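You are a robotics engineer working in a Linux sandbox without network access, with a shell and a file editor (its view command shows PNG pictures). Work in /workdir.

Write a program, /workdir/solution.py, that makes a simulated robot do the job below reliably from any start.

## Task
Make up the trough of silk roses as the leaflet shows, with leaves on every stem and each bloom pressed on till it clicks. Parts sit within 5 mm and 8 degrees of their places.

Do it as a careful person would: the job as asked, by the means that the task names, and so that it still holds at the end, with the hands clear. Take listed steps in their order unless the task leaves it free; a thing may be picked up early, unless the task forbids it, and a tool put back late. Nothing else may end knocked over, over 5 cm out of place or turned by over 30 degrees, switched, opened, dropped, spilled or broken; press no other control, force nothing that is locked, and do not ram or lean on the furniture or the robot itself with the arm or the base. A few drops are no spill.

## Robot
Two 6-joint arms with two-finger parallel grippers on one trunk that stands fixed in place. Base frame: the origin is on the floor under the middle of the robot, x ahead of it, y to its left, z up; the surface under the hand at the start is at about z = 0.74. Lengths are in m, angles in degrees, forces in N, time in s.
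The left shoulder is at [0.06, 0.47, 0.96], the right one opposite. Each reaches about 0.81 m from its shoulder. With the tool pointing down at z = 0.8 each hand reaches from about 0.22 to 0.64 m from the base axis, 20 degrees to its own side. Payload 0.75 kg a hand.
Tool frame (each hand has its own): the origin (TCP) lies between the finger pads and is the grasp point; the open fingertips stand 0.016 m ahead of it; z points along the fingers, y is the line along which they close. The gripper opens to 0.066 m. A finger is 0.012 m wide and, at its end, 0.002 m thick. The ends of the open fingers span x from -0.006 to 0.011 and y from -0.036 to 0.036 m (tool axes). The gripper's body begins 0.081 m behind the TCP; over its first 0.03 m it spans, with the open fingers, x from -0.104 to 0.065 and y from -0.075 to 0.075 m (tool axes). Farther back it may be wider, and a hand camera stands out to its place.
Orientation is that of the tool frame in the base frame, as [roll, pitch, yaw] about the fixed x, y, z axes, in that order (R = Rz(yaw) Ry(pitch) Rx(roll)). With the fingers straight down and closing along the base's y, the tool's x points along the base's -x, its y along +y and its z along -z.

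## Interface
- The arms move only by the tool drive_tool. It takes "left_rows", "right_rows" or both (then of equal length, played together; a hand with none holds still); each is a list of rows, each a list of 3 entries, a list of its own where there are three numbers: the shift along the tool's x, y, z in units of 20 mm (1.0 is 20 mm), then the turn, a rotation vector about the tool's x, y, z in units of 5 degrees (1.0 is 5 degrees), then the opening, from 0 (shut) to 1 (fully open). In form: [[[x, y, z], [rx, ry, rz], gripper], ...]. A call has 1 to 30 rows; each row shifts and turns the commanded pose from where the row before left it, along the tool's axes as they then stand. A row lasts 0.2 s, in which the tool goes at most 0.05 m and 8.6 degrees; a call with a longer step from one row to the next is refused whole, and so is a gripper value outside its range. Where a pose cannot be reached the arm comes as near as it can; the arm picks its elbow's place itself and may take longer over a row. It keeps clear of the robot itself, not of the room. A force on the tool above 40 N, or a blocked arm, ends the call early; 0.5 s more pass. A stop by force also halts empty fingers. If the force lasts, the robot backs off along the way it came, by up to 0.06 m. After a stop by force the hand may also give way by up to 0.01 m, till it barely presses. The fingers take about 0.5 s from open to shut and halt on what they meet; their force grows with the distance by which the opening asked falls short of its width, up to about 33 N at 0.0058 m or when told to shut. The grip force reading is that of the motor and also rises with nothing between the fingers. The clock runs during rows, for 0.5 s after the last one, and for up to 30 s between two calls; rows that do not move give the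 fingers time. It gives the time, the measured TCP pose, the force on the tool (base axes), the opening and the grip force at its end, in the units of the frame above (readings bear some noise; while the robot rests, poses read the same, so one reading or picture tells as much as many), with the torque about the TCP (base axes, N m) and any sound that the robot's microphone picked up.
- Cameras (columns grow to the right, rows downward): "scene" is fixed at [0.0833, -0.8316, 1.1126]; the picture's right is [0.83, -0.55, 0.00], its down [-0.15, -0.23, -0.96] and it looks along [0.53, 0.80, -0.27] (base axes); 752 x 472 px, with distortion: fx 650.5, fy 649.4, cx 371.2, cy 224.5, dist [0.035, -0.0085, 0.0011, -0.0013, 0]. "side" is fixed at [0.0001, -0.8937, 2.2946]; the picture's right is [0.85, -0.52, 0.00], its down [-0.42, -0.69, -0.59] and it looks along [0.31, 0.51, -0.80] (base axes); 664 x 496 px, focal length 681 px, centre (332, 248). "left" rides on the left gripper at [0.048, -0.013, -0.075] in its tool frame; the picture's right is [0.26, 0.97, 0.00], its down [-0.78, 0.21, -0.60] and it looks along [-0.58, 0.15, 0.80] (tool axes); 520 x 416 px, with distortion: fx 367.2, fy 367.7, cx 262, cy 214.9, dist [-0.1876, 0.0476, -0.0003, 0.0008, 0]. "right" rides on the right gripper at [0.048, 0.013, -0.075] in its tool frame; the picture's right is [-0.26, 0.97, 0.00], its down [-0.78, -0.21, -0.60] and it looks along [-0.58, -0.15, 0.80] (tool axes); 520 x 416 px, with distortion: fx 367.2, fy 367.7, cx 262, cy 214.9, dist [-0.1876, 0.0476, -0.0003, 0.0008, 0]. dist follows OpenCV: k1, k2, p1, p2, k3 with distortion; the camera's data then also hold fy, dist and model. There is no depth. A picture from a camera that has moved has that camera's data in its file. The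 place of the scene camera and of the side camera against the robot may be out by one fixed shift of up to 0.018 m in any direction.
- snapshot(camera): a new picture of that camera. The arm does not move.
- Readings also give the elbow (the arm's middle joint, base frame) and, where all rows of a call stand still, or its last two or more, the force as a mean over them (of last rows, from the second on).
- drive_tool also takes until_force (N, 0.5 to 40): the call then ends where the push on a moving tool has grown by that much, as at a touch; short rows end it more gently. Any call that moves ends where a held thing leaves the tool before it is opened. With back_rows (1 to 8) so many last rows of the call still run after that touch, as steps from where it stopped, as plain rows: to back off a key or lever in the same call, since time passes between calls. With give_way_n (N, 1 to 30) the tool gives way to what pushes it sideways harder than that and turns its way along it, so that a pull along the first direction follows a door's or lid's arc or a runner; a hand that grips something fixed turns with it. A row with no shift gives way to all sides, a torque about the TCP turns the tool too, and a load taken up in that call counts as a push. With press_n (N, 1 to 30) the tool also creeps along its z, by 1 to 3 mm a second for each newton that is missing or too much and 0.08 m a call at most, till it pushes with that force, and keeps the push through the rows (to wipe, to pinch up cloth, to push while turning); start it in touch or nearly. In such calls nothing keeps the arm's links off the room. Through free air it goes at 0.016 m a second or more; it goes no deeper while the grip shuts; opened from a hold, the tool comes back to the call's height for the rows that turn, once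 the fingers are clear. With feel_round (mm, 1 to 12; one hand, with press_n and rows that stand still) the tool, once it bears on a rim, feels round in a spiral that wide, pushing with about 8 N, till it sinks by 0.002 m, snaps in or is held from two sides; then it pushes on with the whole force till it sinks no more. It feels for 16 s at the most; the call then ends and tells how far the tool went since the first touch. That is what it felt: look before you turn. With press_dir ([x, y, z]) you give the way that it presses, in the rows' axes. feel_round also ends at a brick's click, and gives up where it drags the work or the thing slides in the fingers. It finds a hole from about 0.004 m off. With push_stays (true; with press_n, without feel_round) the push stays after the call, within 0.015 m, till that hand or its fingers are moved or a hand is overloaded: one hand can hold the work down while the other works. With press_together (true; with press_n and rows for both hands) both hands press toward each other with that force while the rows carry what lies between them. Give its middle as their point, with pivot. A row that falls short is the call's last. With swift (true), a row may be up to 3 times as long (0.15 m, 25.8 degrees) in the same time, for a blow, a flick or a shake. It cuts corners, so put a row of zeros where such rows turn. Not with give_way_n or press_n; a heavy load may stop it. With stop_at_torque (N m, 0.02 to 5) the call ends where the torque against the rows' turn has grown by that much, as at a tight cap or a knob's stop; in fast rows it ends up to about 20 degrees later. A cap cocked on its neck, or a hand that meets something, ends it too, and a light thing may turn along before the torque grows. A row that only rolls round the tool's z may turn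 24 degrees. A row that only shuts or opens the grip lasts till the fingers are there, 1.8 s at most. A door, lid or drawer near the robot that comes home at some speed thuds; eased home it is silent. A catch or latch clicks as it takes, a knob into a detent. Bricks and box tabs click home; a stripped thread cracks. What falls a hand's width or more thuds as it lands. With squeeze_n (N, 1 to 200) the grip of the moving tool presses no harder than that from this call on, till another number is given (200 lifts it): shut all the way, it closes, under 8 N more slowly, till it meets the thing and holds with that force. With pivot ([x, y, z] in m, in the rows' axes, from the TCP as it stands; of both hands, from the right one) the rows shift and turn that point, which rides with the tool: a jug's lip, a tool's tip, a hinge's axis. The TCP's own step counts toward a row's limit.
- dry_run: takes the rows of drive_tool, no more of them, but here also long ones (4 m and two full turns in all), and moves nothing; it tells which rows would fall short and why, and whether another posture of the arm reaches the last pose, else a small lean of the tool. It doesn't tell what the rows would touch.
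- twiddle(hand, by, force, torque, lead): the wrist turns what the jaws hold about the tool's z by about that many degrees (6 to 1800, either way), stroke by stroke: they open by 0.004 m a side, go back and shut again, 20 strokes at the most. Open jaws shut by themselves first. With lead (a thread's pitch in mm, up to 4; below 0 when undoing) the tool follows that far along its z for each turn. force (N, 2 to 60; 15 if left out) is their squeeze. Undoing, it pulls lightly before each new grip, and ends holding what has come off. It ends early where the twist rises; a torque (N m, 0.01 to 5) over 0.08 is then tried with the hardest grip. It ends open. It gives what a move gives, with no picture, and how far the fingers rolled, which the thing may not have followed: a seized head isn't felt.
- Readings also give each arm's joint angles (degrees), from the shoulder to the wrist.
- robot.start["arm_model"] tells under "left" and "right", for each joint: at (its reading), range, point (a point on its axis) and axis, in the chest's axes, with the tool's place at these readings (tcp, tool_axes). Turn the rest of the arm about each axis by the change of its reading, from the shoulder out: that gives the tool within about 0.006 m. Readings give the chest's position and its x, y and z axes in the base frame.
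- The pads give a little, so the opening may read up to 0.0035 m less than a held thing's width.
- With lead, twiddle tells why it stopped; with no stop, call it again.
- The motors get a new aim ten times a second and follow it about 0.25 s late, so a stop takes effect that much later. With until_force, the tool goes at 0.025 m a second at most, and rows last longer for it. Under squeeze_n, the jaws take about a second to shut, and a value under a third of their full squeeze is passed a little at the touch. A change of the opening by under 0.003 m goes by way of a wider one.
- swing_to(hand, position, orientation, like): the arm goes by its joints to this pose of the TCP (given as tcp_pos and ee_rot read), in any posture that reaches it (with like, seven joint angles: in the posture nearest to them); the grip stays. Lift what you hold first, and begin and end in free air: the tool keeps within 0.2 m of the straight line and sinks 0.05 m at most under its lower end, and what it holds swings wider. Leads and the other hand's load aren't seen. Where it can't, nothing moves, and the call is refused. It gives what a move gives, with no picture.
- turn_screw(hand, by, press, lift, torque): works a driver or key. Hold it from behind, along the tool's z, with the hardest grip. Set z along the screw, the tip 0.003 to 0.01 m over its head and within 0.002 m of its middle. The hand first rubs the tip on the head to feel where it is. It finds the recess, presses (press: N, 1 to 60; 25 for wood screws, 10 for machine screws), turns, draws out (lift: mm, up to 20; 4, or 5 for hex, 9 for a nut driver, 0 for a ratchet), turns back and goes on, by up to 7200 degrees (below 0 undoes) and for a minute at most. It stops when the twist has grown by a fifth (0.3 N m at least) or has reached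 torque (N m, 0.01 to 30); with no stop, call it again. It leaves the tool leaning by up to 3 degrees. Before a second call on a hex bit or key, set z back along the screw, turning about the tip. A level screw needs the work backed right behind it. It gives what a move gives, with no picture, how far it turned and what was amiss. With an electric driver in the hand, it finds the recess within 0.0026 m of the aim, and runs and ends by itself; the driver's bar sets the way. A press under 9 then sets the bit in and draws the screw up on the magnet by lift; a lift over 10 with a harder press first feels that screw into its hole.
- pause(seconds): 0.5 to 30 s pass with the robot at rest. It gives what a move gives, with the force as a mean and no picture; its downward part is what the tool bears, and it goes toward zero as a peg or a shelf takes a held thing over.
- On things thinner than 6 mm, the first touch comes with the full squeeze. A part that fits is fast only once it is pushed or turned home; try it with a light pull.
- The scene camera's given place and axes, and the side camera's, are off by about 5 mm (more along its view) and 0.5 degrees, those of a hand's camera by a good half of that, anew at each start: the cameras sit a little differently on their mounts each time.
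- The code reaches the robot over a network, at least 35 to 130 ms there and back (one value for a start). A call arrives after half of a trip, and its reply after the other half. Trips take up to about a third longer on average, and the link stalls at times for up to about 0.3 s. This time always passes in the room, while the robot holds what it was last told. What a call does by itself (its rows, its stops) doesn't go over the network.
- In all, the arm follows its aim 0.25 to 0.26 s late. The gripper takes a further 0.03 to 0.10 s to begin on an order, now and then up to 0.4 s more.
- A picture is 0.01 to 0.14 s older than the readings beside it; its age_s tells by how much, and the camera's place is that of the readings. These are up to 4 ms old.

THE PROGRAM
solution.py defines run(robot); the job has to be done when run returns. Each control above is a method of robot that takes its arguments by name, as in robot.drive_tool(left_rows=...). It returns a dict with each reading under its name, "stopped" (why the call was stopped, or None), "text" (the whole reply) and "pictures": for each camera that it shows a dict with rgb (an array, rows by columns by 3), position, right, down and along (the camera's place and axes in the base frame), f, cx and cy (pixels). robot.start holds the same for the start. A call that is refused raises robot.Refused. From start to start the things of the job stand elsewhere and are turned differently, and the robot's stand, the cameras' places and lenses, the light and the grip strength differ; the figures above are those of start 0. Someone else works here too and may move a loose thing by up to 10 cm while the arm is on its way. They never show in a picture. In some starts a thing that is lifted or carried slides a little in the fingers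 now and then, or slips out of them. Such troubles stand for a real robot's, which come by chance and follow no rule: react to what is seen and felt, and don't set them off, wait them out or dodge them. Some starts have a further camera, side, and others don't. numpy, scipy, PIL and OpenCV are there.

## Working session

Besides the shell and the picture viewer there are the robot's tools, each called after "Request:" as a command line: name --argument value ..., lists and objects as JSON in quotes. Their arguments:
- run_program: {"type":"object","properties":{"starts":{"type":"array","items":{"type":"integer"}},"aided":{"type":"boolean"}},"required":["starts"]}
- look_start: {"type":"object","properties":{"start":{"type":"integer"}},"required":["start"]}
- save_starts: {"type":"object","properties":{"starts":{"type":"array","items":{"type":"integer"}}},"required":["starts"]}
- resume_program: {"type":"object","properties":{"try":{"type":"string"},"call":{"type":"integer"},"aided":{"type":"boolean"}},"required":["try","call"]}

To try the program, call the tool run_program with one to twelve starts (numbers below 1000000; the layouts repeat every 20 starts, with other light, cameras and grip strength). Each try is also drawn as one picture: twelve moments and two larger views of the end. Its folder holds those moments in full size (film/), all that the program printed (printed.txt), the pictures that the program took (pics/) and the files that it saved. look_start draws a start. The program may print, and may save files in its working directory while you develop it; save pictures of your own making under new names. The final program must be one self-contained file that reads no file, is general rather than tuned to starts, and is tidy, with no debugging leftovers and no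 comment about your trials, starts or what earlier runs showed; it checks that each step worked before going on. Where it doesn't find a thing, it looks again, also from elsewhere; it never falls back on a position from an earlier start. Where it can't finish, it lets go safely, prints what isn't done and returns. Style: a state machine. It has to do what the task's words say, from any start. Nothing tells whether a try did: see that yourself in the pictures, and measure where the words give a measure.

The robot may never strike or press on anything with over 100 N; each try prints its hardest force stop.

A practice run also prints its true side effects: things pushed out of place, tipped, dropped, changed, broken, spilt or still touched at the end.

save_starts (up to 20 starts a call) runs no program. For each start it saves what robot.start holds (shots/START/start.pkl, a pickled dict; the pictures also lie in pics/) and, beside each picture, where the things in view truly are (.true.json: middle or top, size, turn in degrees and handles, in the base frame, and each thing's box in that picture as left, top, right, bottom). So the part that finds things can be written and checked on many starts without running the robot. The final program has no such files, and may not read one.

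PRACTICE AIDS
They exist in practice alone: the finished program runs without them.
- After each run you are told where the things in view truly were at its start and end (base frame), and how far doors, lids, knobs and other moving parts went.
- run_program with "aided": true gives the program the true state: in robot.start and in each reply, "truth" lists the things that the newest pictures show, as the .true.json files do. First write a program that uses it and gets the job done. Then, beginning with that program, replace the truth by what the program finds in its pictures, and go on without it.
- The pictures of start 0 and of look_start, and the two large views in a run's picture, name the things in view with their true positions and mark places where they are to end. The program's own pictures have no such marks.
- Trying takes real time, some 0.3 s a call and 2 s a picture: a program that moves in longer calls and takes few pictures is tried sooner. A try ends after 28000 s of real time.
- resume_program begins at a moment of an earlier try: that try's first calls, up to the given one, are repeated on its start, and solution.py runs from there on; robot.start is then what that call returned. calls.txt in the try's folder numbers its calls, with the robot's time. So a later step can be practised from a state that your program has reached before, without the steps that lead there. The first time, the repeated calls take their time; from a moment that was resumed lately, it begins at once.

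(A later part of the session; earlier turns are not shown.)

```bash
cd /workdir; cat src/g_rig.py src/h_plan.py
```

```text
# ---------------------------------------------------------------- motion

FAST, SLOW = 0.04, 0.008    # m a row
STRETCHED = 7 * DEG


def eased(length):
    """Shares of a way that is `length` full rows long, starting and ending gently."""
    n = int(np.ceil(length))
    ramp = 2 if length > 3 else 1 if length > 0.5 else 0
    k = np.arange(max(n, 1) + ramp)
    speed = np.minimum(np.minimum(k + 1, k[::-1] + 1), ramp + 1)
    return np.cumsum(speed) / speed.sum()


def corners(way):
    """The postures of a way by the joints, with a short leg of its own wherever the wrist passes its stretched pose."""
    found = [way[0]]
    for a, b in zip(way, way[1:]):
        if a[4] * b[4] < 0:
            middle = a + (b - a) * a[4] / (a[4] - b[4])
            found += [np.r_[middle[:4], np.sign(q[4]) * STRETCHED, middle[5]] for q in (a, b)]
        found.append(b)
    return found


class Trouble(Exception):
    """A step did not go as planned."""


class Rig:
    """Both arms and their cameras."""

    def __init__(self, robot):
        self.robot = robot
        self.arms = {hand: Arm(robot.start, hand) for hand in HANDS}
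        self.sounds = []

    def take(self, reply):
        for arm in self.arms.values():
            arm.read(reply)
        return self.listen(reply)

    def listen(self, reply):
        self.sounds += [line for line in reply["text"].split("\n") if line.startswith("heard")]
        return reply

    def heard(self, *words):
        return any(word in sound for sound in self.sounds for word in words)

    def look(self, hand):
        return View(self.arms[hand], self.listen(self.robot.snapshot(camera=hand))["pictures"][hand])

    def anchor(self, hand, q=None):
        """Rows are steps from the commanded pose; a swing, on the spot if need be, makes that pose known."""
        arm = self.arms[hand]
        q = arm.q if q is None else q
        command = q + arm.lead(q, np.zeros(6))
        p, R = arm.chain(command)[:2]
        angles = Rotation.from_matrix(R).as_euler("xyz", degrees=True)
        self.take(self.robot.swing_to(hand=hand, position=p.tolist(), orientation=angles.tolist(),
                                      like=np.insert(q / DEG, 2, 0).tolist()))
        arm.aim(command)

    def sweep(self, hand, goal, q=None):
        """Postures on the way by the joints to another posture."""
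        arm = self.arms[hand]
        q = arm.q if q is None else q
        poses = [arm.chain(q + share * (goal - q))[:2] for share in np.linspace(0, 1, 7)]
        rows = sum(max(np.linalg.norm(b[0] - a[0]) / FAST, np.linalg.norm(rotvec(a[1].T @ b[1])) / (7 * DEG))
                   for a, b in zip(poses, poses[1:]))
        return [q + share * (goal - q) for share in eased(rows)]

    def send(self, commands, **options):
        """Drive through joint commands, splitting steps that are too long for a row."""
        count = max(map(len, commands.values()))
        rows = {hand: [] for hand in commands}
        for k in range(count):
            steps = {h: (self.arms[h].command, c[min(k, len(c) - 1)]) for h, c in commands.items()}
            parts = 1
            for hand, (_, goal) in steps.items():
                (p0, R0), (p, R) = self.arms[hand].commanded, self.arms[hand].chain(goal)[:2]
                need = max(np.linalg.norm(p - p0) / 0.048, np.linalg.norm(rotvec(R0.T @ R)) / (8.2 * DEG))
                parts = max(parts, int(np.ceil(need)))
            for hand, (first, goal) in steps.items():
                rows[hand] += self.arms[hand].rows(np.linspace(first, goal, parts + 1)[1:])
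        for k in range(0, len(rows[hand]), 30):
            reply = self.take(self.robot.drive_tool(**{h + "_rows": r[k:k + 30] for h, r in rows.items()}, **options))
            if reply["stopped"] or "out of reach" in reply["text"]:
                for hand in commands:
                    self.arms[hand].aim(self.arms[hand].q)
                raise Trouble(reply["stopped"] or "out of reach")
        return reply

    def play(self, paths, free=True, **options):
        """Follow lists of postures, then leave each command in the middle of its joint's friction."""
        commands, senses, before = {}, {}, {}
        for hand, postures in paths.items():
            arm = self.arms[hand]
            led, senses[hand] = arm.commands(postures)
            commands[hand] = led + [led[-1], led[-1], postures[-1] + arm.lead(postures[-1], np.zeros(6))]
            before[hand] = arm.q
        reply = self.send(commands, **options)
        if free:
            for hand in paths:
                self.arms[hand].learn(before[hand], commands[hand][-2], senses[hand])
        return reply

    def move(self, speed=FAST, free=True, **ways):
        """Go straight from pose to pose; two hands keep in step."""
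        paths = {hand: [self.arms[hand].q] for hand in ways}
        for goals in zip(*ways.values()):
            starts = [self.arms[hand].pose(paths[hand][-1]) for hand in ways]
            legs = [(p - p0, rotvec(R0.T @ R)) for (p0, R0), (p, R) in zip(starts, goals)]
            for share in eased((np.linalg.norm(legs, axis=2) / [speed, 7 * DEG]).max()):
                for hand, (p0, R0), (shift, turn) in zip(ways, starts, legs):
                    q, short = self.arms[hand].solve(p0 + share * shift, R0 @ rot(share * turn), paths[hand][-1])
                    if short > 0.002:
                        raise Trouble(f"the {hand} arm can't reach {np.round(p0 + shift, 3)}")
                    paths[hand].append(q)
        return self.play({hand: path[1:] for hand, path in paths.items()}, free)

    def follow(self, hand, way):
        """Go by the joints through the corners of a way. Rows can't pass the stretched wrist; a swing can."""
        path = []
        for a, b in zip(way, way[1:]):
            if a[4] * b[4] > 0:
                path += self.sweep(hand, b, a)
            else:
                if path:
                    self.play({hand: path})
                path = []
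                self.anchor(hand, b)
        self.play({hand: path})
        if np.abs(self.arms[hand].q - way[-1]).max() > 20 * DEG:
            self.anchor(hand, way[-1])

    def settle(self, tolerance=0.0006, **poses):
        """Go to poses near by, and correct until the tools are really there."""
        for _ in range(4):
            self.move(SLOW, **{hand: [pose] for hand, pose in poses.items()})
            misses = [(self.arms[hand].pose()[0] - p) * [1, 1, 0.5] for hand, (p, _) in poses.items()]
            if np.linalg.norm(misses, axis=1).max() < tolerance:
                break
            tolerance *= 1.25

    def open(self, squeeze=None, **widths):
        for hand, width in widths.items():
            self.arms[hand].grip = float(np.clip(width / OPEN, 0, 1))
        options = {} if squeeze is None else {"squeeze_n": squeeze}
        return self.send({hand: [self.arms[hand].command] * 2 for hand in widths}, **options)


# ---------------------------------------------------------------- planning

# Where along a part the fingers take it (below 0: from its top), with which point of the pads, the tool's
# dips against the part in order of liking, the opening to come with, the widths that mean a hold, the squeeze,
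# and how far off the middle between the fingers the part may then lie.
Grip = namedtuple("Grip", "height point dips opening widths squeeze play")
SHAFT = Grip(0.076, (0.002, 0, 0.004), (22, 30, 14, 38), 0.026, (0.0012, 0.008), 200, 0.0004)
NECK = SHAFT._replace(height=-0.025)
HUB = Grip(0.016, (0.004, 0, 0.009), (42, 36, 50, 60), 0.03, (0.007, 0.016), 18, 0.0004)
PETALS = Grip(0.036, (0, 0, 0), (50, 42, 58, 35, 66), OPEN, (0.038, 0.057), 20, 0.002)
CALYX = Grip(0.0025, (0.004, 0, 0.009), (-12, -20), 0.026, (0.007, 0.015), 25, 0.0004)
# For each kind: the grip that fits it in place, and the two grips of a handover.
GRIPS = {"stem": (SHAFT, NECK, SHAFT), "whorl": (HUB, None, None), "bloom": (PETALS, PETALS, CALYX)}
# How far a part sinks from where it meets its seat until it is home.
TRAVEL = {"stem": HOLE_DEPTH, "whorl": COLLAR_BELOW_TOP, "bloom": PIN_LENGTH}
HOVER, BACK_OFF, HOLDER_OPENING = 0.035, 0.055, 0.056
REST = np.array([15, -20, 110, 0, 65, 0]) * DEG

Choice = namedtuple("Choice", "cost what posture")
NO_CHOICE = Choice(np.inf, None, None)


def hold_of(part, grip, dip):
    """A part's base and axis in the frame of a tool that grips it."""
    axis = -np.array([np.cos(dip * DEG), 0, np.sin(dip * DEG)])
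    return np.array(grip.point) - grip.height % part.length * axis, axis


def tool_for(hold, base, axis, spin):
    """The tool's pose that has a held part at a place, with the fingers turned by `spin` about the part."""
    R = upright_frame(axis) @ rot(UP * spin * DEG) @ frame(hold[1], UP).T
    return base - R @ hold[0], R


def row_frame(holes):
    return holes.mean(0), frame(UP, holes[0] - holes[5])


def on_row(hold, holes):
    """The pose of a tool that is given in the frame of a row of holes."""
    middle, R = row_frame(holes)
    return middle + R @ hold[0], R @ hold[1]


def raised(pose, height):
    return pose[0] + height * UP, pose[1]


def backed(pose, distance=BACK_OFF):
    return pose[0] - distance * pose[1][:, 2], pose[1]


def lookout(part, pose):
    """The pose from which a hand sees a part just before it takes it."""
    return raised(backed(pose), 0.022 if part.kind == "whorl" else 0)


class Scene:
    """What is known to be on the table."""

    def __init__(self, board):
        self.board = board
        self.trough = self.holes = None
        self.parts, self.stands = [], np.zeros((0, 4))

    def fitted(self, kind, slot):
        return next((part for part in self.parts if (part.kind, part.slot) == (kind, slot)), None)

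    def mouth(self, kind, slot):
        """Where a part's base meets its seat."""
        if kind == "stem":
            return self.holes[slot]
        stem = self.fitted("stem", slot)
        return stem.base + stem.length * stem.axis

    def thread(self, slot):
        """Put the whorl and the bloom of a slot where they sit on its stem."""
        stem = self.fitted("stem", slot)
        for kind in ("whorl", "bloom"):
            if (part := self.fitted(kind, slot)) is not None:
                part.put(stem.base + (stem.length - TRAVEL[kind]) * stem.axis, stem.axis)

    def lean(self, slot):
        """How far the middle of a bloom is from over its hole."""
        base, axis = self.fitted("bloom", slot).line()
        return np.hypot(*(base + BLOOM_HEIGHT / 2 * axis - self.holes[slot])[:2])

    def note_stands(self):
        """The racks under the stems and the pegs under the blooms."""
        stems = [part.base for part in self.parts if (part.kind, part.slot) == ("stem", None)]
        racks = [[*(a + b) / 2 + 0.012 * UP, 0.028] for a in stems for b in stems if np.linalg.norm(a - b) < 0.085]
        pegs = [[*part.base - 0.002 * UP, 0.012] for part in self.parts if (part.kind, part.slot) == ("bloom", None)]
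        self.stands = np.unique(np.vstack([self.stands, *racks, *pegs]).round(3), axis=0)

    def balls(self, skip=()):
        skipped = {id(thing) for thing in skip}
        found = [self.stands] + [part.balls() for part in self.parts if part.arm is None and id(part) not in skipped]
        for holes, half, top, radius in ((self.trough, (0.188, 0.034), -0.017, 0.014), (self.holes, (0.175, 0.02), 0, 0.012)):
            if holes is not None and id(holes) not in skipped:
                x, y = (np.linspace(radius - h, h - radius, int(h / 0.009) + 1) for h in half)
                cells = np.vstack([grid(x, y, top - z).reshape(-1, 3) for z in (0.8 * radius, 0.036)])
                found.append(placed(np.c_[cells, np.full(len(cells), radius)], *row_frame(holes)))
        return np.vstack(found)


class Planner:
    """Chooses postures and ways that keep the arms clear of everything."""

    def __init__(self, rig, scene):
        self.rig, self.scene = rig, scene

    def load(self, arm):
        return [ball for part in self.scene.parts if part.arm is arm for ball in part.balls()]

    def other_arm(self, hand):
        arm = self.rig.arms[OTHER[hand]]
        return arm.balls(arm.q, arm.width, self.load(arm))

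    def gaps(self, balls, obstacles):
        nearest = (cdist(balls[:, :3], obstacles[:, :3]) - obstacles[:, 3]).min(1)
        return np.minimum(nearest, balls[:, 2] - self.scene.board) - balls[:, 3]

    def room(self, hand):
        """How near a hand and its load are to anything else."""
        arm = self.rig.arms[hand]
        return self.gaps(arm.balls(arm.q, arm.width, self.load(arm)), np.vstack([self.scene.balls(), self.other_arm(hand)])).min()

    def rate(self, arm, poses, width, obstacles):
        """What it costs to work through some poses, and the posture for the first of them."""
        postures, best = [arm.postures(*pose) for pose in poses], (np.inf, None)
        for first in postures[0] if all(postures) else []:
            way = np.array([min(some, key=lambda q: np.abs(q - first).max()) for some in postures])
            elbow, twist, wrist = np.abs(way + arm.error[ZERO])[:, 2:5].T / DEG
            cost = ((max(0, 26 - wrist.min()) / 10) ** 2 + (twist.max() / 130) ** 4 + (max(0, 50 - elbow.min()) / 14) ** 2
                    + np.abs(first - arm.q).max() / 6)
            if cost < best[0] and wrist.min() > 8 and np.ptp(way, axis=0).max() < 60 * DEG:
                gaps = np.min([self.gaps(arm.balls(q, width), obstacles) for q in way], 0)
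                if gaps.min() > 0:
                    best = min(best, (cost + 3 * np.exp(-gaps / 0.004).sum(), first), key=lambda b: b[0])
        return best

    def best(self, hand, options, width, obstacles):
        """The best of some (cost, what, poses)."""
        best = NO_CHOICE
        for cost, what, poses in sorted(options, key=lambda option: option[0]):
            if cost >= best.cost:
                break
            extra, posture = self.rate(self.rig.arms[hand], poses, width, obstacles)
            if cost + extra < best.cost:
                best = Choice(cost + extra, what, posture)
        return best

    def spins(self, hand, place):
        ahead = self.rig.arms[hand].azimuth(place)
        return [((turn / 70) ** 2, ahead + turn) for turn in range(-70, 71, 10)]

    def holder_grip(self, hand):
        """Where a hand takes its end of the holder, in the holder's frame."""
        scene, options = self.scene, []
        for offset in (0.15, 0.135, 0.12, 0.1):
            for dip in (60, 66, 72, 80):
                hold = np.array([SIDE[hand] * offset, 0, 0.002]), tool_axes(90 + 90 * SIDE[hand], dip)
                start, end = on_row(hold, scene.holes), on_row(hold, scene.trough)
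                options.append((8 * (0.15 - offset) + (dip - 60) / 30, hold, [raised(start, 0.07), start, raised(end, 0.055), end]))
        return self.best(hand, options, HOLDER_OPENING, scene.balls([scene.holes, scene.trough]))

    def pick(self, hand, part, grip, dip):
        """How to turn the hand to take a part from where it is."""
        spins = self.spins(hand, part.base) if part.axis[2] > 0.9 else [(abs(s) / 20, s) for s in range(-45, 46, 15)]
        grasps = [(cost, spin, tool_for(hold_of(part, grip, dip), part.base, part.axis, spin)) for cost, spin in spins]
        options = [(cost, spin, [lookout(part, pose), backed(pose, 0.025), pose, raised(pose, 0.05)])
                   for cost, spin, pose in grasps]
        return self.best(hand, options, grip.opening, self.scene.balls([part]))

    def fit(self, hand, kind, slot, grip, hold):
        """How to turn the hand to put a held part on its seat."""
        mouth, options = self.scene.mouth(kind, slot), []
        for cost, spin in self.spins(hand, mouth):
            pose = tool_for(hold, mouth, UP, spin)
            home = raised(pose, -TRAVEL[kind])
            options.append((cost, spin, [raised(pose, HOVER), pose, home, backed(home, 0.025), backed(home)]))
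        return self.best(hand, options, grip.opening, self.scene.balls([self.scene.fitted("stem", slot)]))

    def fetch(self, parts, slot):
        """Which part to take for a seat, with which hand, grip, dip and spin, and whether to hand it over."""
        kind, best = parts[0].kind, NO_CHOICE
        direct, giving, taking = GRIPS[kind]
        ways = [(k / 4 + self.fit(hand, kind, slot, direct, hold_of(parts[0], direct, dip)).cost, hand, direct, dip, False)
                for hand in HANDS for k, dip in enumerate(direct.dips)]
        for hand in HANDS if giving else ():
            onward = 4 + self.fit(OTHER[hand], kind, slot, taking, hold_of(parts[0], taking, taking.dips[0])).cost
            ways += [(onward + k / 4, hand, giving, dip, True) for k, dip in enumerate(giving.dips)]
        for cost, hand, grip, dip, passing in sorted(ways, key=lambda way: way[0]):
            for part in parts if cost < best.cost else ():
                pick = self.pick(hand, part, grip, dip)
                if cost + pick.cost < best.cost:
                    best = Choice(cost + pick.cost, (part, hand, grip, dip, pick.what, passing), pick.posture)
        return best

    def meeting(self, part, slot):
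        """Where the holding hand offers a part, and the dip and spin with which the other takes it."""
        giver, grip, best = part.arm, GRIPS[part.kind][2], NO_CHOICE
        taker, obstacles = OTHER[giver.hand], self.scene.balls()
        dips = [(k / 4 + self.fit(taker, part.kind, slot, grip, hold_of(part, grip, dip)).cost, dip)
                for k, dip in enumerate(grip.dips)]
        height = self.scene.board + (0.11 if part.kind == "stem" else 0.2)
        for place in ([0.42, 0, height], [0.38, 0, height], [0.42, 0, height + 0.05]):
            for spin in SIDE[taker] * np.array([70, 85]):
                cost, posture = self.rate(giver, [tool_for((part.base, part.axis), place, UP, spin)], OPEN, obstacles)
                if cost < best.cost:
                    grasps = [(dip_cost, (dip, -spin), tool_for(hold_of(part, grip, dip), place, UP, -spin))
                              for dip_cost, dip in dips]
                    take = self.best(taker, [(c, what, [backed(pose), pose]) for c, what, pose in grasps], grip.opening,
                                     np.vstack([obstacles, giver.balls(posture, giver.width)]))
                    if cost + take.cost < best.cost:
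                        best = Choice(cost + take.cost, (*take.what, take.posture), posture)
        return best

    def parking(self, part):
        """Where and how the held part can be put down on the board."""
        hand, obstacles, options = part.arm.hand, self.scene.balls(), []
        for place in grid(np.array([0.46, 0.4]), SIDE[hand] * np.arange(0.4, -0.1, -0.06), self.scene.board).reshape(-1, 3):
            for axis in (heading(90), heading(-90), UP):
                base = place + (0.001 if axis is UP else 0.026 if part.kind == "bloom" else 0.012) * UP
                if gap(placed(part.shape, base, upright_frame(axis)), obstacles) > 0.01:
                    pose = tool_for((part.base, part.axis), base, axis, part.arm.azimuth(place) if axis is UP else 0)
                    options.append((3 * ((axis is UP) != (part.kind == "whorl")), pose, [raised(pose, 0.05), pose, backed(pose)]))
        return self.best(hand, options, part.grip.opening, obstacles)

    def outlook(self, hand, target, elevation, bearings=(), slot=None, keep_off=()):
        """A posture whose camera has a free view of a target (in a slot), best at right angles to some bearings."""
        arm, options = self.rig.arms[hand], []
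        other = np.vstack([self.other_arm(hand), np.reshape(keep_off, (-1, 4))])
        greens = np.reshape([ball for part in self.scene.parts if part.arm is None and (slot is None or part.slot != slot)
                             for ball in part.balls()] + [[9, 9, 9, 0]], (-1, 4))
        screens = np.vstack([greens, other[np.linalg.norm(other[:, :3] - target, axis=1) > 0.04]])
        for azimuth in arm.azimuth(target) + np.arange(-64, 65, 8):
            for distance, tilt in ((0.18, 28), (0.22, 28), (0.2, 40), (0.26, 28)):
                R = tool_axes(azimuth, elevation + tilt)
                p = target - distance * tool_axes(azimuth, elevation)[:, 2] - R @ (arm.mount[0] * [1, 0, 1])
                sight = unit(target - p - R @ arm.mount[0])
                before = gap(chain_of_balls(target - 0.02 * sight, target - 0.12 * sight, 0, 0.008), screens)
                behind = gap(chain_of_balls(target, target + 0.16 * sight, 0, 0.008), greens)
                cost = (8 * (distance - 0.18) + 8 * np.exp(-max(before, 0) / 0.007) + 3 * np.exp(-max(behind, 0) / 0.01)
                        + sum(4 * np.cos((azimuth - taken) * DEG) ** 4 for taken in bearings))
                options.append((cost, None, [(p, R)]))
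        return self.best(hand, options, OPEN, np.vstack([self.scene.balls(), other + [0, 0, 0, 0.008]]))

    def route(self, hand, goal):
        """Postures to pass on a safe way to a goal, or None."""
        arm = self.rig.arms[hand]
        width, load = max(arm.width, arm.grip * OPEN), self.load(arm)
        obstacles = np.vstack([self.scene.balls(), self.other_arm(hand)])
        ends = [(arm.pose(q)[0], self.gaps(arm.balls(q, width, load), obstacles).min()) for q in (arm.q, goal)]
        legs = {}

        def slack(a, b):
            """Room to spare along a leg; near the ends of the way less room is asked."""
            key = (a.tobytes(), b.tobytes())
            if key not in legs:
                legs[key] = np.inf
                for q in np.linspace(a, b, int(np.abs(b - a) @ [0.7, 0.7, 0.5, 0.15, 0.3, 0.1] / 0.02) + 2):
                    asked = min(0.022, *(room + 0.15 * np.linalg.norm(arm.pose(q)[0] - p) for p, room in ends)) - 0.003
                    legs[key] = min(legs[key], self.gaps(arm.balls(q, width, load), obstacles).min() - asked)
                    if legs[key] < 0:
                        break
            return legs[key]

        def asides(q):
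            p, R = arm.pose(q)
            back = -heading(bearing(R[:, 2]))
            shifts = ((0.06, 0), (0.04, 0.07), (0.13, 0.03), (0, 0.08), (0.12, 0.12), (0.2, 0.06))
            reached = (arm.postures(p + up * UP + out * back, R) for up, out in shifts)
            nearest = (min(some, key=lambda r: np.abs(r - q).max()) for some in reached if some)
            return [[]] + [[r] for r in nearest if abs(r[4]) > STRETCHED]

        def length(way):
            return sum(np.abs(b - a) @ [1, 1, 0.7, 0.15, 0.3, 0.1] + 0.2 for a, b in zip(way, way[1:]))

        ways = [corners([arm.q, *first, *middle, *last, goal])
                for first in asides(arm.q) for last in asides(goal) for middle in ([], [REST])]
        for way in sorted(ways, key=length):
            if min(room for _, room in ends[1:]) > -0.002 and all(slack(a, b) >= 0 for a, b in zip(way, way[1:])):
                return way
        return None

    def travel(self, hand, goal):
        """Go to a posture; the other arm, if it is empty, makes room where it has to."""
        if goal is None:
            raise Trouble(f"no posture of the {hand} arm fits")
        way, empty = self.route(hand, goal), not self.load(self.rig.arms[OTHER[hand]])
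        if way is None and empty and (aside := self.route(OTHER[hand], REST)) is not None:
            self.rig.follow(OTHER[hand], aside)
            way = self.route(hand, goal)
        if way is None:
            raise Trouble(f"no free way for the {hand} arm")
        self.rig.follow(hand, way)
```

```bash
cd /workdir; cat src/j_job.py; cat dev/devbase.py
```

```text
# ---------------------------------------------------------------- the job

TABLE = 0.74
# Joint angles (degrees) from which a hand's camera surveys the table from above, and from the side.
HIGH_LOOKS = [[49, -5, 115, 13, 37, 8], [6, -42, 145, 39, 60, 16], [46, 21, 74, -17, 74, 135], [-2, 26, 70, 20, 107, -2],
              [70, 18, 80, -14, 102, 26], [42, 28, 62, 4, 94, -26], [32, 33, 56, -9, 109, -58], [15, 43, 36, -3, 106, -120],
              [26, 36, 49, 12, 86, -99], [25, 36, 44, 25, 84, -118], [-3, -15, 125, 32, 48, -135], [22, -28, 133, -25, 55, -35]]
LOW_LOOKS = [[32, 5, 119, 10, 28, -15], [42, 2, 124, -46, 46, 86], [19, -10, 138, 0, 22, 0], [2, -3, 131, 45, 34, -70],
             [-12, -4, 130, 42, 32, -62], [6, -14, 138, -8, 16, 12]]
# The leaflet's steps after the holder: each kind from the ends of the row to its middle.
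SORTS = {"stem": ("short", "medium", "long"), "whorl": ("leaf",) * 3, "bloom": ("cream", "red", "pink")}
STEPS = [(kind, sorts[min(slot, 5 - slot)], slot) for kind, sorts in SORTS.items() for slot in (0, 5, 1, 4, 2, 3)]
# Each rose is looked at once more when all are made, and set upright if its bloom is so far from over its hole.
INSPECTION, LEANING = sorted(STEPS[-6:], key=lambda step: step[2]), 0.0025
# Heights over the seat at which a part is lined up, and depths at which it is checked on its way home.
LINE_UP = {"stem": HOVER, "whorl": 0.016, "bloom": 0.014}
STAGES = {"stem": (0.009, 0.025, 0.04), "whorl": (0.008, 0.02, 0.041), "bloom": (0.007, 0.012, 0.015, 0.018, 0.021)}
# Offsets (ahead, aside) with which one try after the other aims.
NUDGES = 0.0015 * np.array([[0, 0], [0, 0], [1, 0], [-1, 0], [0, 1], [0, -1], [2, 0], [-2, 0]])
PATIENCE = 6    # troubles in one step


class Job:
    """The state machine: each state is a method that gives the name of the next."""

    def __init__(self, robot):
        self.rig = Rig(robot)
        self.scene = Scene(TABLE + 0.01)
        self.planner = Planner(self.rig, self.scene)
        self.steps = STEPS + INSPECTION
        self.part = self.plan = self.holds = self.spin = None
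        self.views = []
        self.calibrated = self.seated = False
        self.tries = self.troubles = 0

    def work(self, state="survey"):
        while state:
            state = self.step(state)

    def step(self, state):
        try:
            return getattr(self, state)()
        except (Trouble, self.rig.robot.Refused) as trouble:
            print(f"{state}: {trouble}")
            self.troubles += 1
            return {"give_up": "finish", "finish": "report"}.get(state, "recover" if self.troubles <= PATIENCE else "give_up")

    def both_views(self):
        return [self.rig.look(hand) for hand in HANDS]

    def nudge(self):
        return NUDGES[self.tries % len(NUDGES)]

    # ---- finding things

    def looks(self, postures):
        """Postures to look from; after each trouble they lie a little elsewhere."""
        return (np.array(postures) + [4 * np.sin(2.0 * self.troubles), 0, 0, 0, 0, 10 * np.sin(self.troubles)]) * DEG

    def survey(self):
        rig, views = self.rig, []
        for hand in HANDS:
            rig.anchor(hand)
        for postures in zip(self.looks(HIGH_LOOKS + LOW_LOOKS), self.looks(HIGH_LOOKS[6:] + HIGH_LOOKS[:6] + LOW_LOOKS)):
            rig.play({hand: rig.sweep(hand, q) for hand, q in zip(HANDS, postures)})
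            views += self.both_views()
        landmarks = Landmarks(rig.arms, self.scene.board)
        misses = landmarks.calibrate(views)
        if len(misses) < 40 or np.median(misses) > 0.6:
            raise Trouble("the cameras' sightings don't agree")
        self.scene.board, self.calibrated = landmarks.board, True
        return self.take_stock(views)

    def search(self):
        views = []
        for hand in HANDS:
            for q in self.looks(HIGH_LOOKS + LOW_LOOKS):
                if (way := self.planner.route(hand, q)) is not None:
                    self.rig.follow(hand, way)
                    views.append(self.rig.look(hand))
            self.planner.travel(hand, REST)
        return self.take_stock(views)

    def take_stock(self, views):
        scene = self.scene
        for view in views:
            view.place()
        loose = find_parts(views, scene.board)
        if self.seated:
            loose = [part for part in loose if cdist([part.base[:2]], scene.holes[:, :2]).min() > 0.04]
        else:
            scene.trough = find_trough(views, scene.board)
            scene.holes = find_holder(views, scene.board + HOLDER_HEIGHT)
        scene.parts = [part for part in scene.parts if part.slot is not None] + loose
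        scene.note_stands()
        if scene.trough is None or scene.holes is None:
            raise Trouble("the trough or the holder isn't found")
        return "choose" if self.seated else "grip_holder"

    # ---- the holder

    def holder_poses(self, holes, height=0.0):
        return {hand: raised(on_row(hold, holes), height) for hand, hold in self.holds.items()}

    def carry(self, holes, height, speed, free=True):
        self.rig.move(speed, free, **{hand: [pose] for hand, pose in self.holder_poses(holes, height).items()})

    def held_holes(self):
        """Where the holes of the carried holder are by the hands' poses."""
        ends = [self.rig.arms[hand].pose()[0] - self.holds[hand][0][2] * UP for hand in HANDS]
        offsets = [self.holds[hand][0][0] for hand in HANDS]
        return row_of_holes(ends[0] + (ends[1] - ends[0]) * offsets[0] / (offsets[0] - offsets[1]), ends[0] - ends[1])

    def holding_holder(self):
        return all(arm.grip == 0 and 0.034 < arm.width < 0.045 for arm in self.rig.arms.values())

    def grip_holder(self):
        rig, scene = self.rig, self.scene
        self.holds = {}
        for hand in HANDS:
            choice = self.planner.holder_grip(hand)
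            rig.arms[hand].grip = HOLDER_OPENING / OPEN
            self.planner.travel(hand, choice.posture)
            self.holds[hand] = choice.what
        scene.holes, count = adjust_row(self.both_views(), scene.holes, [0.005, 0.005, 0.0003])
        if count < 4:
            raise Trouble("the holder isn't where it was")
        self.carry(scene.holes, 0.025, 0.015)
        rig.settle(0.001, **self.holder_poses(scene.holes))
        rig.open(squeeze=30, left=0, right=0)
        if not self.holding_holder():
            raise Trouble("the hands missed the holder")
        self.carry(scene.holes, 0.078, 0.012, free=False)
        return "seat_holder"

    def seat_holder(self):
        rig, scene = self.rig, self.scene
        self.carry(scene.trough, 0.056, 0.02)
        expected = self.held_holes()
        seen, count = adjust_row(self.both_views(), expected, [0.0005, 0.002, 0.002])
        goal = scene.trough + expected - seen + np.r_[self.nudge(), 0]
        rig.settle(**self.holder_poses(goal, 0.043))
        for height in (0.028, 0.001):
            self.carry(goal, height, 0.005, free=False)
            if (self.held_holes() - goal)[:, 2].max() > height + 0.005:
                self.tries += 1
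                raise Trouble("the holder catches on the trough")
        rig.open(left=HOLDER_OPENING, right=HOLDER_OPENING)
        self.carry(goal, 0.07, 0.015, free=False)
        scene.holes, count = adjust_row(self.both_views(), scene.trough, [0.002, 0.002, 0.002])
        if count < 4 or np.abs(scene.holes - scene.trough).max() > 0.004:
            raise Trouble("the holder isn't seated")
        self.seated, self.holds = True, None
        self.tries = self.troubles = 0
        return "choose"

    # ---- fetching stems, whorls and blooms

    def choose(self):
        if not self.steps:
            return "finish"
        kind, sort, slot = self.steps[0]
        self.views = []
        if self.scene.fitted(kind, slot):
            return "verify"
        parts = [part for part in self.scene.parts if (part.kind, part.sort, part.slot) == (kind, sort, None)]
        if not parts:
            raise Trouble(f"no {sort} {kind} is found")
        self.plan = self.planner.fetch(parts, slot)
        if self.plan.posture is None:
            raise Trouble(f"no {sort} {kind} can be reached")
        return "pick"

    def spot(self, part, view):
        """Make sure that a part is still in its place, and find that place finely."""
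        if part.kind == "whorl":
            hubs = find_rings(view, "bore", part.base[2] + WHORL_HEIGHT, part.base, 0.01)
            if hubs:
                part.base = hubs[0] - WHORL_HEIGHT * UP
            return bool(hubs)
        return stand_up(part, [view], 0.045 if part.kind == "stem" else 0) > 0 or part.kind == "bloom"

    def grasp(self, part, hand, grip, dip, spin):
        """Bring the fingers to a part from a little way back, and shut them on it."""
        arm, pose = self.rig.arms[hand], tool_for(hold_of(part, grip, dip), *part.line(), spin)
        self.rig.move(0.012, **{hand: [backed(pose, 0.025)]})
        self.rig.settle(0.0008, **{hand: pose})
        self.rig.open(squeeze=grip.squeeze, **{hand: 0})
        if not grip.widths[0] < arm.width < grip.widths[1]:
            raise Trouble(f"the {hand} hand missed the {part}")
        part.change_hands(arm, grip)
        part.base[1] = part.axis[1] = 0
        self.part = part

    def holding(self):
        part = self.part
        return part is not None and part.grip.widths[0] < part.arm.width < part.grip.widths[1]

    def check_hold(self):
        if not self.holding():
            raise Trouble(f"the {self.part} has slipped")

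    def pick(self):
        part, hand, grip, dip, spin, passing = self.plan.what
        arm = self.rig.arms[hand]
        arm.grip = grip.opening / OPEN
        self.planner.travel(hand, self.plan.posture)
        if not self.spot(part, self.rig.look(hand)):
            raise Trouble(f"the {part} isn't where it was")
        self.grasp(part, hand, grip, dip, spin)
        self.rig.move(0.012, False, **{hand: [raised(arm.pose(), 0.05)]})
        self.check_hold()
        self.rig.sounds.clear()
        return "hand_over" if passing else "approach"

    def gauge(self, views):
        """Measure how the part lies in the fingers."""
        part = self.part
        seen = [sight for view in views for sight in sight_part(view, part, part.rod, 0.006, 0.08, "base")]
        if seen and part.kind != "whorl":
            tilt = 0.04 if part.kind == "stem" else 0.01
            adjust_part(part, seen, part.grip.height % part.length, [0.002, part.grip.play, 0.002], [tilt, 0.005, tilt])

    def hand_over(self):
        rig, planner, part = self.rig, self.planner, self.part
        giver, taker, grip, given = part.arm.hand, OTHER[part.arm.hand], GRIPS[part.kind][2], part.grip
        meeting = planner.meeting(part, self.steps[0][2])
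        planner.travel(giver, meeting.posture)
        dip, spin, posture = meeting.what
        planner.travel(taker, planner.outlook(taker, part.line()[0] + grip.height / 2 * UP, 5, [-spin]).posture)
        self.gauge(self.both_views())
        rig.arms[taker].grip = grip.opening / OPEN
        planner.travel(taker, posture)
        self.gauge([rig.look(taker)])
        self.grasp(part, taker, grip, dip, spin)
        rig.open(**{giver: given.opening})
        rig.move(0.015, False, **{giver: [backed(rig.arms[giver].pose(), 0.07)]})
        self.check_hold()
        return "approach"

    # ---- fitting them

    def seat_pose(self, depth, nudge=(0, 0)):
        """The tool's pose that has the held part so deep in its seat."""
        kind, _, slot = self.steps[0]
        axis = UP if kind == "stem" else self.scene.fitted("stem", slot).axis
        place = self.scene.mouth(kind, slot) - depth * axis + rot(UP * self.spin * DEG)[:, :2] @ nudge
        return tool_for((self.part.base, self.part.axis), place, axis, self.spin)

    def watch(self, bearings):
        """Bring a free hand's camera to where it sees the work from another side than some bearings; gives the hand."""
        (kind, _, slot), part = self.steps[0], self.part
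        target, elevation, hands, room = self.scene.holes[slot] + 0.012 * UP, 26, HANDS, []
        if stem := self.scene.fitted("stem", slot):
            target, elevation = stem.base + (stem.length - 0.008) * stem.axis, 10
        if part is not None:
            home, hands = self.seat_pose(TRAVEL[kind]), [OTHER[part.arm.hand]]
            room = [part.arm.balls(part.arm.solve(*pose)[0], part.grip.opening) for pose in (home, backed(home))]
        outlooks = {hand: self.planner.outlook(hand, target, elevation, bearings, slot, room) for hand in hands}
        hand = min(hands, key=lambda h: outlooks[h].cost)
        self.rig.arms[hand].grip = 1.0
        self.planner.travel(hand, outlooks[hand].posture)
        return hand

    def rose_seen(self):
        """Measure the stem at work in the views taken; true if two show its top, and one its newest part on it."""
        scene, (kind, _, slot) = self.scene, self.steps[0]
        stem, newest = scene.fitted("stem", slot), scene.fitted(kind, slot)
        count = sight_rose(stem, scene.holes[slot], self.views, scene.fitted("bloom", slot) is not None)
        scene.thread(slot)
        return count > 1 and (newest in (None, stem)
                              or any(sight_part(view, newest, newest.rod, 0.003, 0.03) for view in self.views))

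    def measure_rose(self):
        """Look from more sides until the rose is seen well."""
        hole = self.scene.holes[self.steps[0][2]]
        while not self.rose_seen():
            if len(self.views) > 4:
                return False
            self.views.append(self.rig.look(self.watch([bearing(hole - view.p) for view in self.views])))
        return True

    def approach(self):
        part, (kind, _, slot) = self.part, self.steps[0]
        choice = self.planner.fit(part.arm.hand, kind, slot, part.grip, (part.base, part.axis))
        self.planner.travel(part.arm.hand, choice.posture)
        self.spin = choice.what
        self.watch([self.spin])
        return "align"

    def align(self):
        scene, hand, (kind, _, slot) = self.scene, self.part.arm.hand, self.steps[0]
        self.rig.move(SLOW, False, **{hand: [self.seat_pose(-LINE_UP[kind])]})
        self.check_hold()
        self.views = self.both_views()
        if kind == "stem":
            scene.holes, seen = adjust_row(self.views, scene.holes, [0.0007, 0.0007, 0.0003])
        else:
            seen = self.measure_rose()
        if not seen:
            raise Trouble(f"the seat of the {self.part} isn't seen")
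        self.gauge(self.views)
        self.rig.settle(**{hand: self.seat_pose(-0.004, self.nudge())})
        return "press"

    def press(self):
        rig, part, (kind, _, slot) = self.rig, self.part, self.steps[0]
        for depth in STAGES[kind]:
            rig.move(0.0035, False, **{part.arm.hand: [self.seat_pose(depth, self.nudge())]})
            if self.clicked():
                return "release"
            if (self.scene.mouth(kind, slot) - part.line()[0])[2] < min(depth, TRAVEL[kind]) - 0.005:
                break
        else:
            if kind != "bloom":
                return "release"
        self.tries += 1
        if self.tries % 4 == 0:
            raise Trouble(f"the {part} won't go home")
        return "align"

    def clicked(self):
        return self.part.kind == "bloom" and self.rig.heard("snap", "click")

    def release(self):
        rig, scene, part, slot = self.rig, self.scene, self.part, self.steps[0][2]
        arm = part.arm
        upright = np.r_[scene.holes[slot][:2], part.line()[0][2]]
        rig.settle(0.0008, **{arm.hand: tool_for((part.base, part.axis), upright, UP, self.spin)})
        rig.open(**{arm.hand: part.grip.opening})
        part.change_hands(None)
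        part.slot, self.part, self.spin = slot, None, None
        rig.move(0.012, False, **{arm.hand: [backed(arm.pose())]})
        self.views = self.both_views()
        return "verify"

    def verify(self):
        scene, (kind, _, slot) = self.scene, self.steps[0]
        part = scene.fitted(kind, slot)
        if not self.measure_rose():
            if self.troubles and kind != "bloom":
                scene.parts.remove(part)
            raise Trouble(f"the {part} isn't seen in its place")
        if len(self.steps) <= len(INSPECTION) and scene.lean(slot) > LEANING and self.tries < 3:
            return "straighten"
        self.steps.pop(0)
        self.tries = self.troubles = 0
        return "choose"

    def straighten(self):
        bloom, dip = self.scene.fitted("bloom", self.steps[0][2]), CALYX.dips[0]
        choices = {hand: self.planner.pick(hand, bloom, CALYX, dip) for hand in HANDS}
        hand = min(HANDS, key=lambda h: choices[h].cost)
        self.tries += 1
        self.rig.arms[hand].grip = CALYX.opening / OPEN
        self.planner.travel(hand, choices[hand].posture)
        self.views.append(self.rig.look(hand))
        self.rose_seen()
        self.spin = choices[hand].what
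        self.grasp(bloom, hand, CALYX, dip, self.spin)
        return "release"

    # ---- troubles and the end

    def recover(self):
        rig, part = self.rig, self.part
        for hand in HANDS:
            rig.anchor(hand)
        if not self.calibrated:
            return "survey"
        if self.holds and self.holding_holder():
            self.carry(self.held_holes(), self.scene.trough[0, 2] + 0.056 - self.held_holes()[0, 2], SLOW, free=False)
            return "seat_holder"
        if part is not None and (part.slot is not None or self.clicked()):
            return "release"
        if part is not None and not self.holding():
            self.scene.parts.remove(part)
            part = self.part = None
        if part is not None and self.spin is not None:
            rig.move(SLOW, False, **{part.arm.hand: [self.seat_pose(-HOVER)]})
        self.spin = self.holds = None
        self.clear_hands()
        if part is not None:
            return "hand_over" if self.plan.what[-1] and part.arm.hand == self.plan.what[1] else "approach"
        return "choose" if self.seated and self.scene.fitted(self.steps[0][0], self.steps[0][2]) else "search"

    def clear_hands(self):
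        """Take the empty hands out of the work."""
        rig = self.rig
        empty = [hand for hand in HANDS if not self.planner.load(rig.arms[hand])]
        shut = {hand: min(rig.arms[hand].width + 0.02, OPEN) for hand in empty if rig.arms[hand].grip == 0}
        if shut:
            rig.open(**shut)
        for hand in empty:
            if self.planner.room(hand) < 0.012:
                rig.move(0.012, False, **{hand: [backed(rig.arms[hand].pose())]})
        for hand in empty:
            self.planner.travel(hand, REST)
        rig.open(**dict.fromkeys(empty, OPEN))

    def give_up(self):
        rig, part = self.rig, self.part
        for hand in HANDS:
            rig.anchor(hand)
        if self.holds and self.holding_holder():
            self.carry(self.scene.holes, 0.078, SLOW, free=False)
            self.carry(self.scene.holes, 0, SLOW, free=False)
        elif self.holding() and part.slot is None and not self.clicked():
            hand, choice = part.arm.hand, self.planner.parking(part)
            if self.spin is not None:
                rig.move(SLOW, False, **{hand: [self.seat_pose(-HOVER)]})
            self.planner.travel(hand, choice.posture)
            rig.move(SLOW, False, **{hand: [choice.what]})
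        return "finish"

    def finish(self):
        if self.part is not None:
            self.part.change_hands(None)
        self.clear_hands()
        return "report"

    def report(self):
        missing = [f"{sort} {kind} in place {slot + 1}" for kind, sort, slot in STEPS if not self.scene.fitted(kind, slot)]
        missing += [f"check of rose {slot + 1}" for _, _, slot in self.steps[-len(INSPECTION):] if not missing]
        missing += [f"rose {slot + 1} upright" for slot in range(6) if not missing and self.scene.lean(slot) > 0.005]
        print("Not done: " + ", ".join(["holder in the trough"] * (not self.seated) + missing) if missing else "Done.")


def run(robot):
    Job(robot).work()


# ================= development wrapper (not part of the final program)
import pickle, time, os, traceback, io
np.set_printoptions(precision=4, suppress=True, linewidth=200)
_LOG=open('log.txt','w')
def say(*a): _print(*a,file=_LOG,flush=True)
_print=print
def print(*a): say('PRINT',*a)
def mm(v): return (np.asarray(v)*1e3).round(1)
def which():
    return int(os.getcwd().split('start')[-1].split('_')[0])
class Spy:
    """Wraps the robot: counts calls, keeps the last truth."""
    def __init__(s,robot):
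        s.r=robot; s.start=robot.start; s.n=0; s.truth={}; s.t=0; s.Refused=robot.Refused; s.t0=time.time()
    def __getattr__(s,name):
        def f(**kw):
            try: r=getattr(s.r,name)(**kw)
            finally: s.n+=1
            if name!='snapshot':
                s.t=r.get('t',s.t)
                ex=[l for l in r['text'].split('\n') if l and not any(l.startswith(k) for k in('t:','left_','right_','chest','left joints allow','right joints allow'))]
                if r['stopped'] or (ex and name!='dry_run'): say('   call',s.n,name,'t',r.get('t'),'|',r['stopped'],'|',ex)
            s.truth=r.get('truth') or s.truth
            return r
        return f
_KEEP=('Job','Rig','Arm','Part','Scene','Planner','Grip','Choice','View')
class _P(pickle.Pickler):
    def persistent_id(s,o):
        if isinstance(o,Spy): return 'robot'
        if isinstance(o,type) and o.__name__ in _KEEP: return o.__name__
    def reducer_override(s,o):
        if type(o).__name__ in _KEEP:
            if isinstance(o,tuple): return (type(o),tuple(o))
            return (object.__new__,(type(o),),o.__dict__)
        return NotImplemented
class _U(pickle.Unpickler):
    def persistent_load(s,k): return s.robot if k=='robot' else globals()[k]
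def load_job(f,robot=None):
    u=_U(open(f,'rb')); u.robot=robot; return u.load()
def things(job):
    T=job.rig.robot.truth; return T.get('things',[]) if isinstance(T,dict) else T
def truth_of(job,part):
    b,a=part.line(); c=b+a*part.length/2
    L=[t for t in things(job) if part.kind in t['name'].split()[-1]]
    if not L: return ''
    t=min(L,key=lambda t:np.linalg.norm(t['centre']-c)); d=t['centre']-c
    return f"true-est {mm(d)} tilt {t['tilt']}/{angle_between(a,UP):.1f}" if np.linalg.norm(d)<.04 else 'no truth'
_look=Rig.look; _state=['']
def look(rig,hand):
    v=_look(rig,hand); v.call=rig.robot.n
    pickle.dump(dict(hand=hand,png=cv2.imencode('.jpg',v.rgb[:,:,::-1].astype(np.uint8),[1,98,cv2.IMWRITE_JPEG_SAMPLING_FACTOR,cv2.IMWRITE_JPEG_SAMPLING_FACTOR_444])[1] if JPEG else None,rgb=None if JPEG else v.rgb.astype(np.uint8),K=v.K,dist=v.dist,q=v.q,p=v.p,R=v.R,width=v.width,qs={h:a.q for h,a in rig.arms.items()},widths={h:a.width for h,a in rig.arms.items()},truth=rig.robot.truth,call=rig.robot.n),open(f'v_{rig.robot.n:04d}_{_state[0]}_{hand}.pkl','wb')); return v
Rig.look=look; JPEG=True
def align_frame(job):
    """aided runs: turn and shift the calibrated frame on to the true one so that truth can be compared"""
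    S=job.scene
    if S.trough is None or S.holes is None: return
    P0=np.array([[.46,.01+(k-2.5)*.06,.8043] for k in range(6)]+[[.47,y,.749] for y in(.405,.33,.255)]+[[.44,y,.749] for y in(-.235,-.31,-.385)])
    P=np.vstack([S.holes]+[p.base for p in S.parts if p.kind=='whorl']); d=np.linalg.norm(P[None]-P0[:,None],axis=2); ok=d.min(1)<.015; P=P[d.argmin(1)][ok]; P0=P0[ok]; a=P-P.mean(0); b=P0-P0.mean(0)
    yaw=np.arctan2((a[:,0]*b[:,1]-a[:,1]*b[:,0]).sum(),(a[:,:2]*b[:,:2]).sum()); G=rot(UP*yaw); t=P0.mean(0)-G@P.mean(0)
    say('frame',round(yaw/DEG,2),mm(t))
    for arm in job.rig.arms.values():
        p=G@arm.pose()[0]+t; arm.error[0]+=yaw*arm.axes[0][2]; arm.error[FOOT_SHIFT]+=p-arm.pose()[0]
    S.board+=t[2]; S.trough=S.trough@G.T+t; S.stands[:,:3]=S.stands[:,:3]@G.T+t
    if S.holes is not None: S.holes=S.holes@G.T+t
    for p in S.parts: p.base=G@p.base+t
_step=Job.step; STOP=lambda job,state: False
def step(job,state):
    R=job.rig.robot; _state[0]=state
    keep,job.views=job.views,[]
    with open(f's_{R.n:04d}_{state}.pkl','wb') as f: _P(f).dump(job)
    job.views=keep
    if STOP(job,state): return None
    c0=time.process_time(); n0=R.n; st=job.steps[0] if job.steps and job.seated else ''
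    nxt=_step(job,state); info=''
    if state=='survey':
        align_frame(job); S=job.scene; info=f'board {S.board:.4f} trough {mm(S.trough[[0,5],:2].ravel()) if S.trough is not None else None} '+' '.join(f'{p.sort}({p.base[0]*1e3:.0f},{p.base[1]*1e3:.0f})' for p in S.parts)
    elif state=='choose' and nxt=='pick': w=job.plan.what; info=f'{st} cost {job.plan.cost:.1f} from {w[0].base[:2].round(3)} {w[1]} dip {w[3]} spin {w[4]:.0f} pass {w[5]} q {(job.plan.posture/DEG).round()}'
    elif state=='seat_holder': info=f'{mm((job.scene.holes-job.scene.trough)[[0,5]].ravel())}'
    elif state=='approach' and nxt=='align': info=f'spin {job.spin:.0f} '+' '.join(str((a.q/DEG).round()) for a in job.rig.arms.values())
    elif state=='verify' and job.scene.fitted(st[0],st[2]):
        p=job.scene.fitted('stem',st[2]); info=f'{st[0]} {st[2]} views {len(job.views)} top off {mm(p.base+p.length*p.axis-job.scene.holes[st[2]]-(p.length-HOLE_DEPTH)*UP)} {truth_of(job,p)} | {truth_of(job,job.scene.fitted(st[0],st[2])) if st[0]!="stem" else ""}'
    elif job.part is not None and job.part.arm is not None:
        p=job.part; g=p.grip; dip=np.arctan2(-p.axis[2],-p.axis[0])/DEG
        info=f'w {p.arm.width} hold {mm(p.base+g.height%p.length*p.axis-g.point)} dip {dip:.1f} '+(truth_of(job,p) if state=='align' else '')
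        if state=='align': info+=f' views {len(job.views)}'
        if state=='press': info+=f' depth {mm((job.scene.mouth(st[0],st[2])-p.line()[0]))}'
    say(f'{n0} {state}->{nxt} t={R.t:.0f} cpu {time.process_time()-c0:.1f} {info}')
    return nxt
Job.step=step
RESUME=None
def run(robot):
    try:
        spy=Spy(robot)
        if RESUME:
            f=RESUME() if callable(RESUME) else RESUME; job=load_job(f,spy); n,state=os.path.basename(f)[2:-4].split('_',1); spy.n=int(n); job.rig.take(robot.start); job.work(state)
        else: job=Job(spy); job.work()
        _print('left',len(job.steps),'t',spy.t); say('END left',len(job.steps),'t',spy.t,'wall',round(time.time()-spy.t0))
    except Exception: say(traceback.format_exc()); _print('EXC',traceback.format_exc()[-100:])
```

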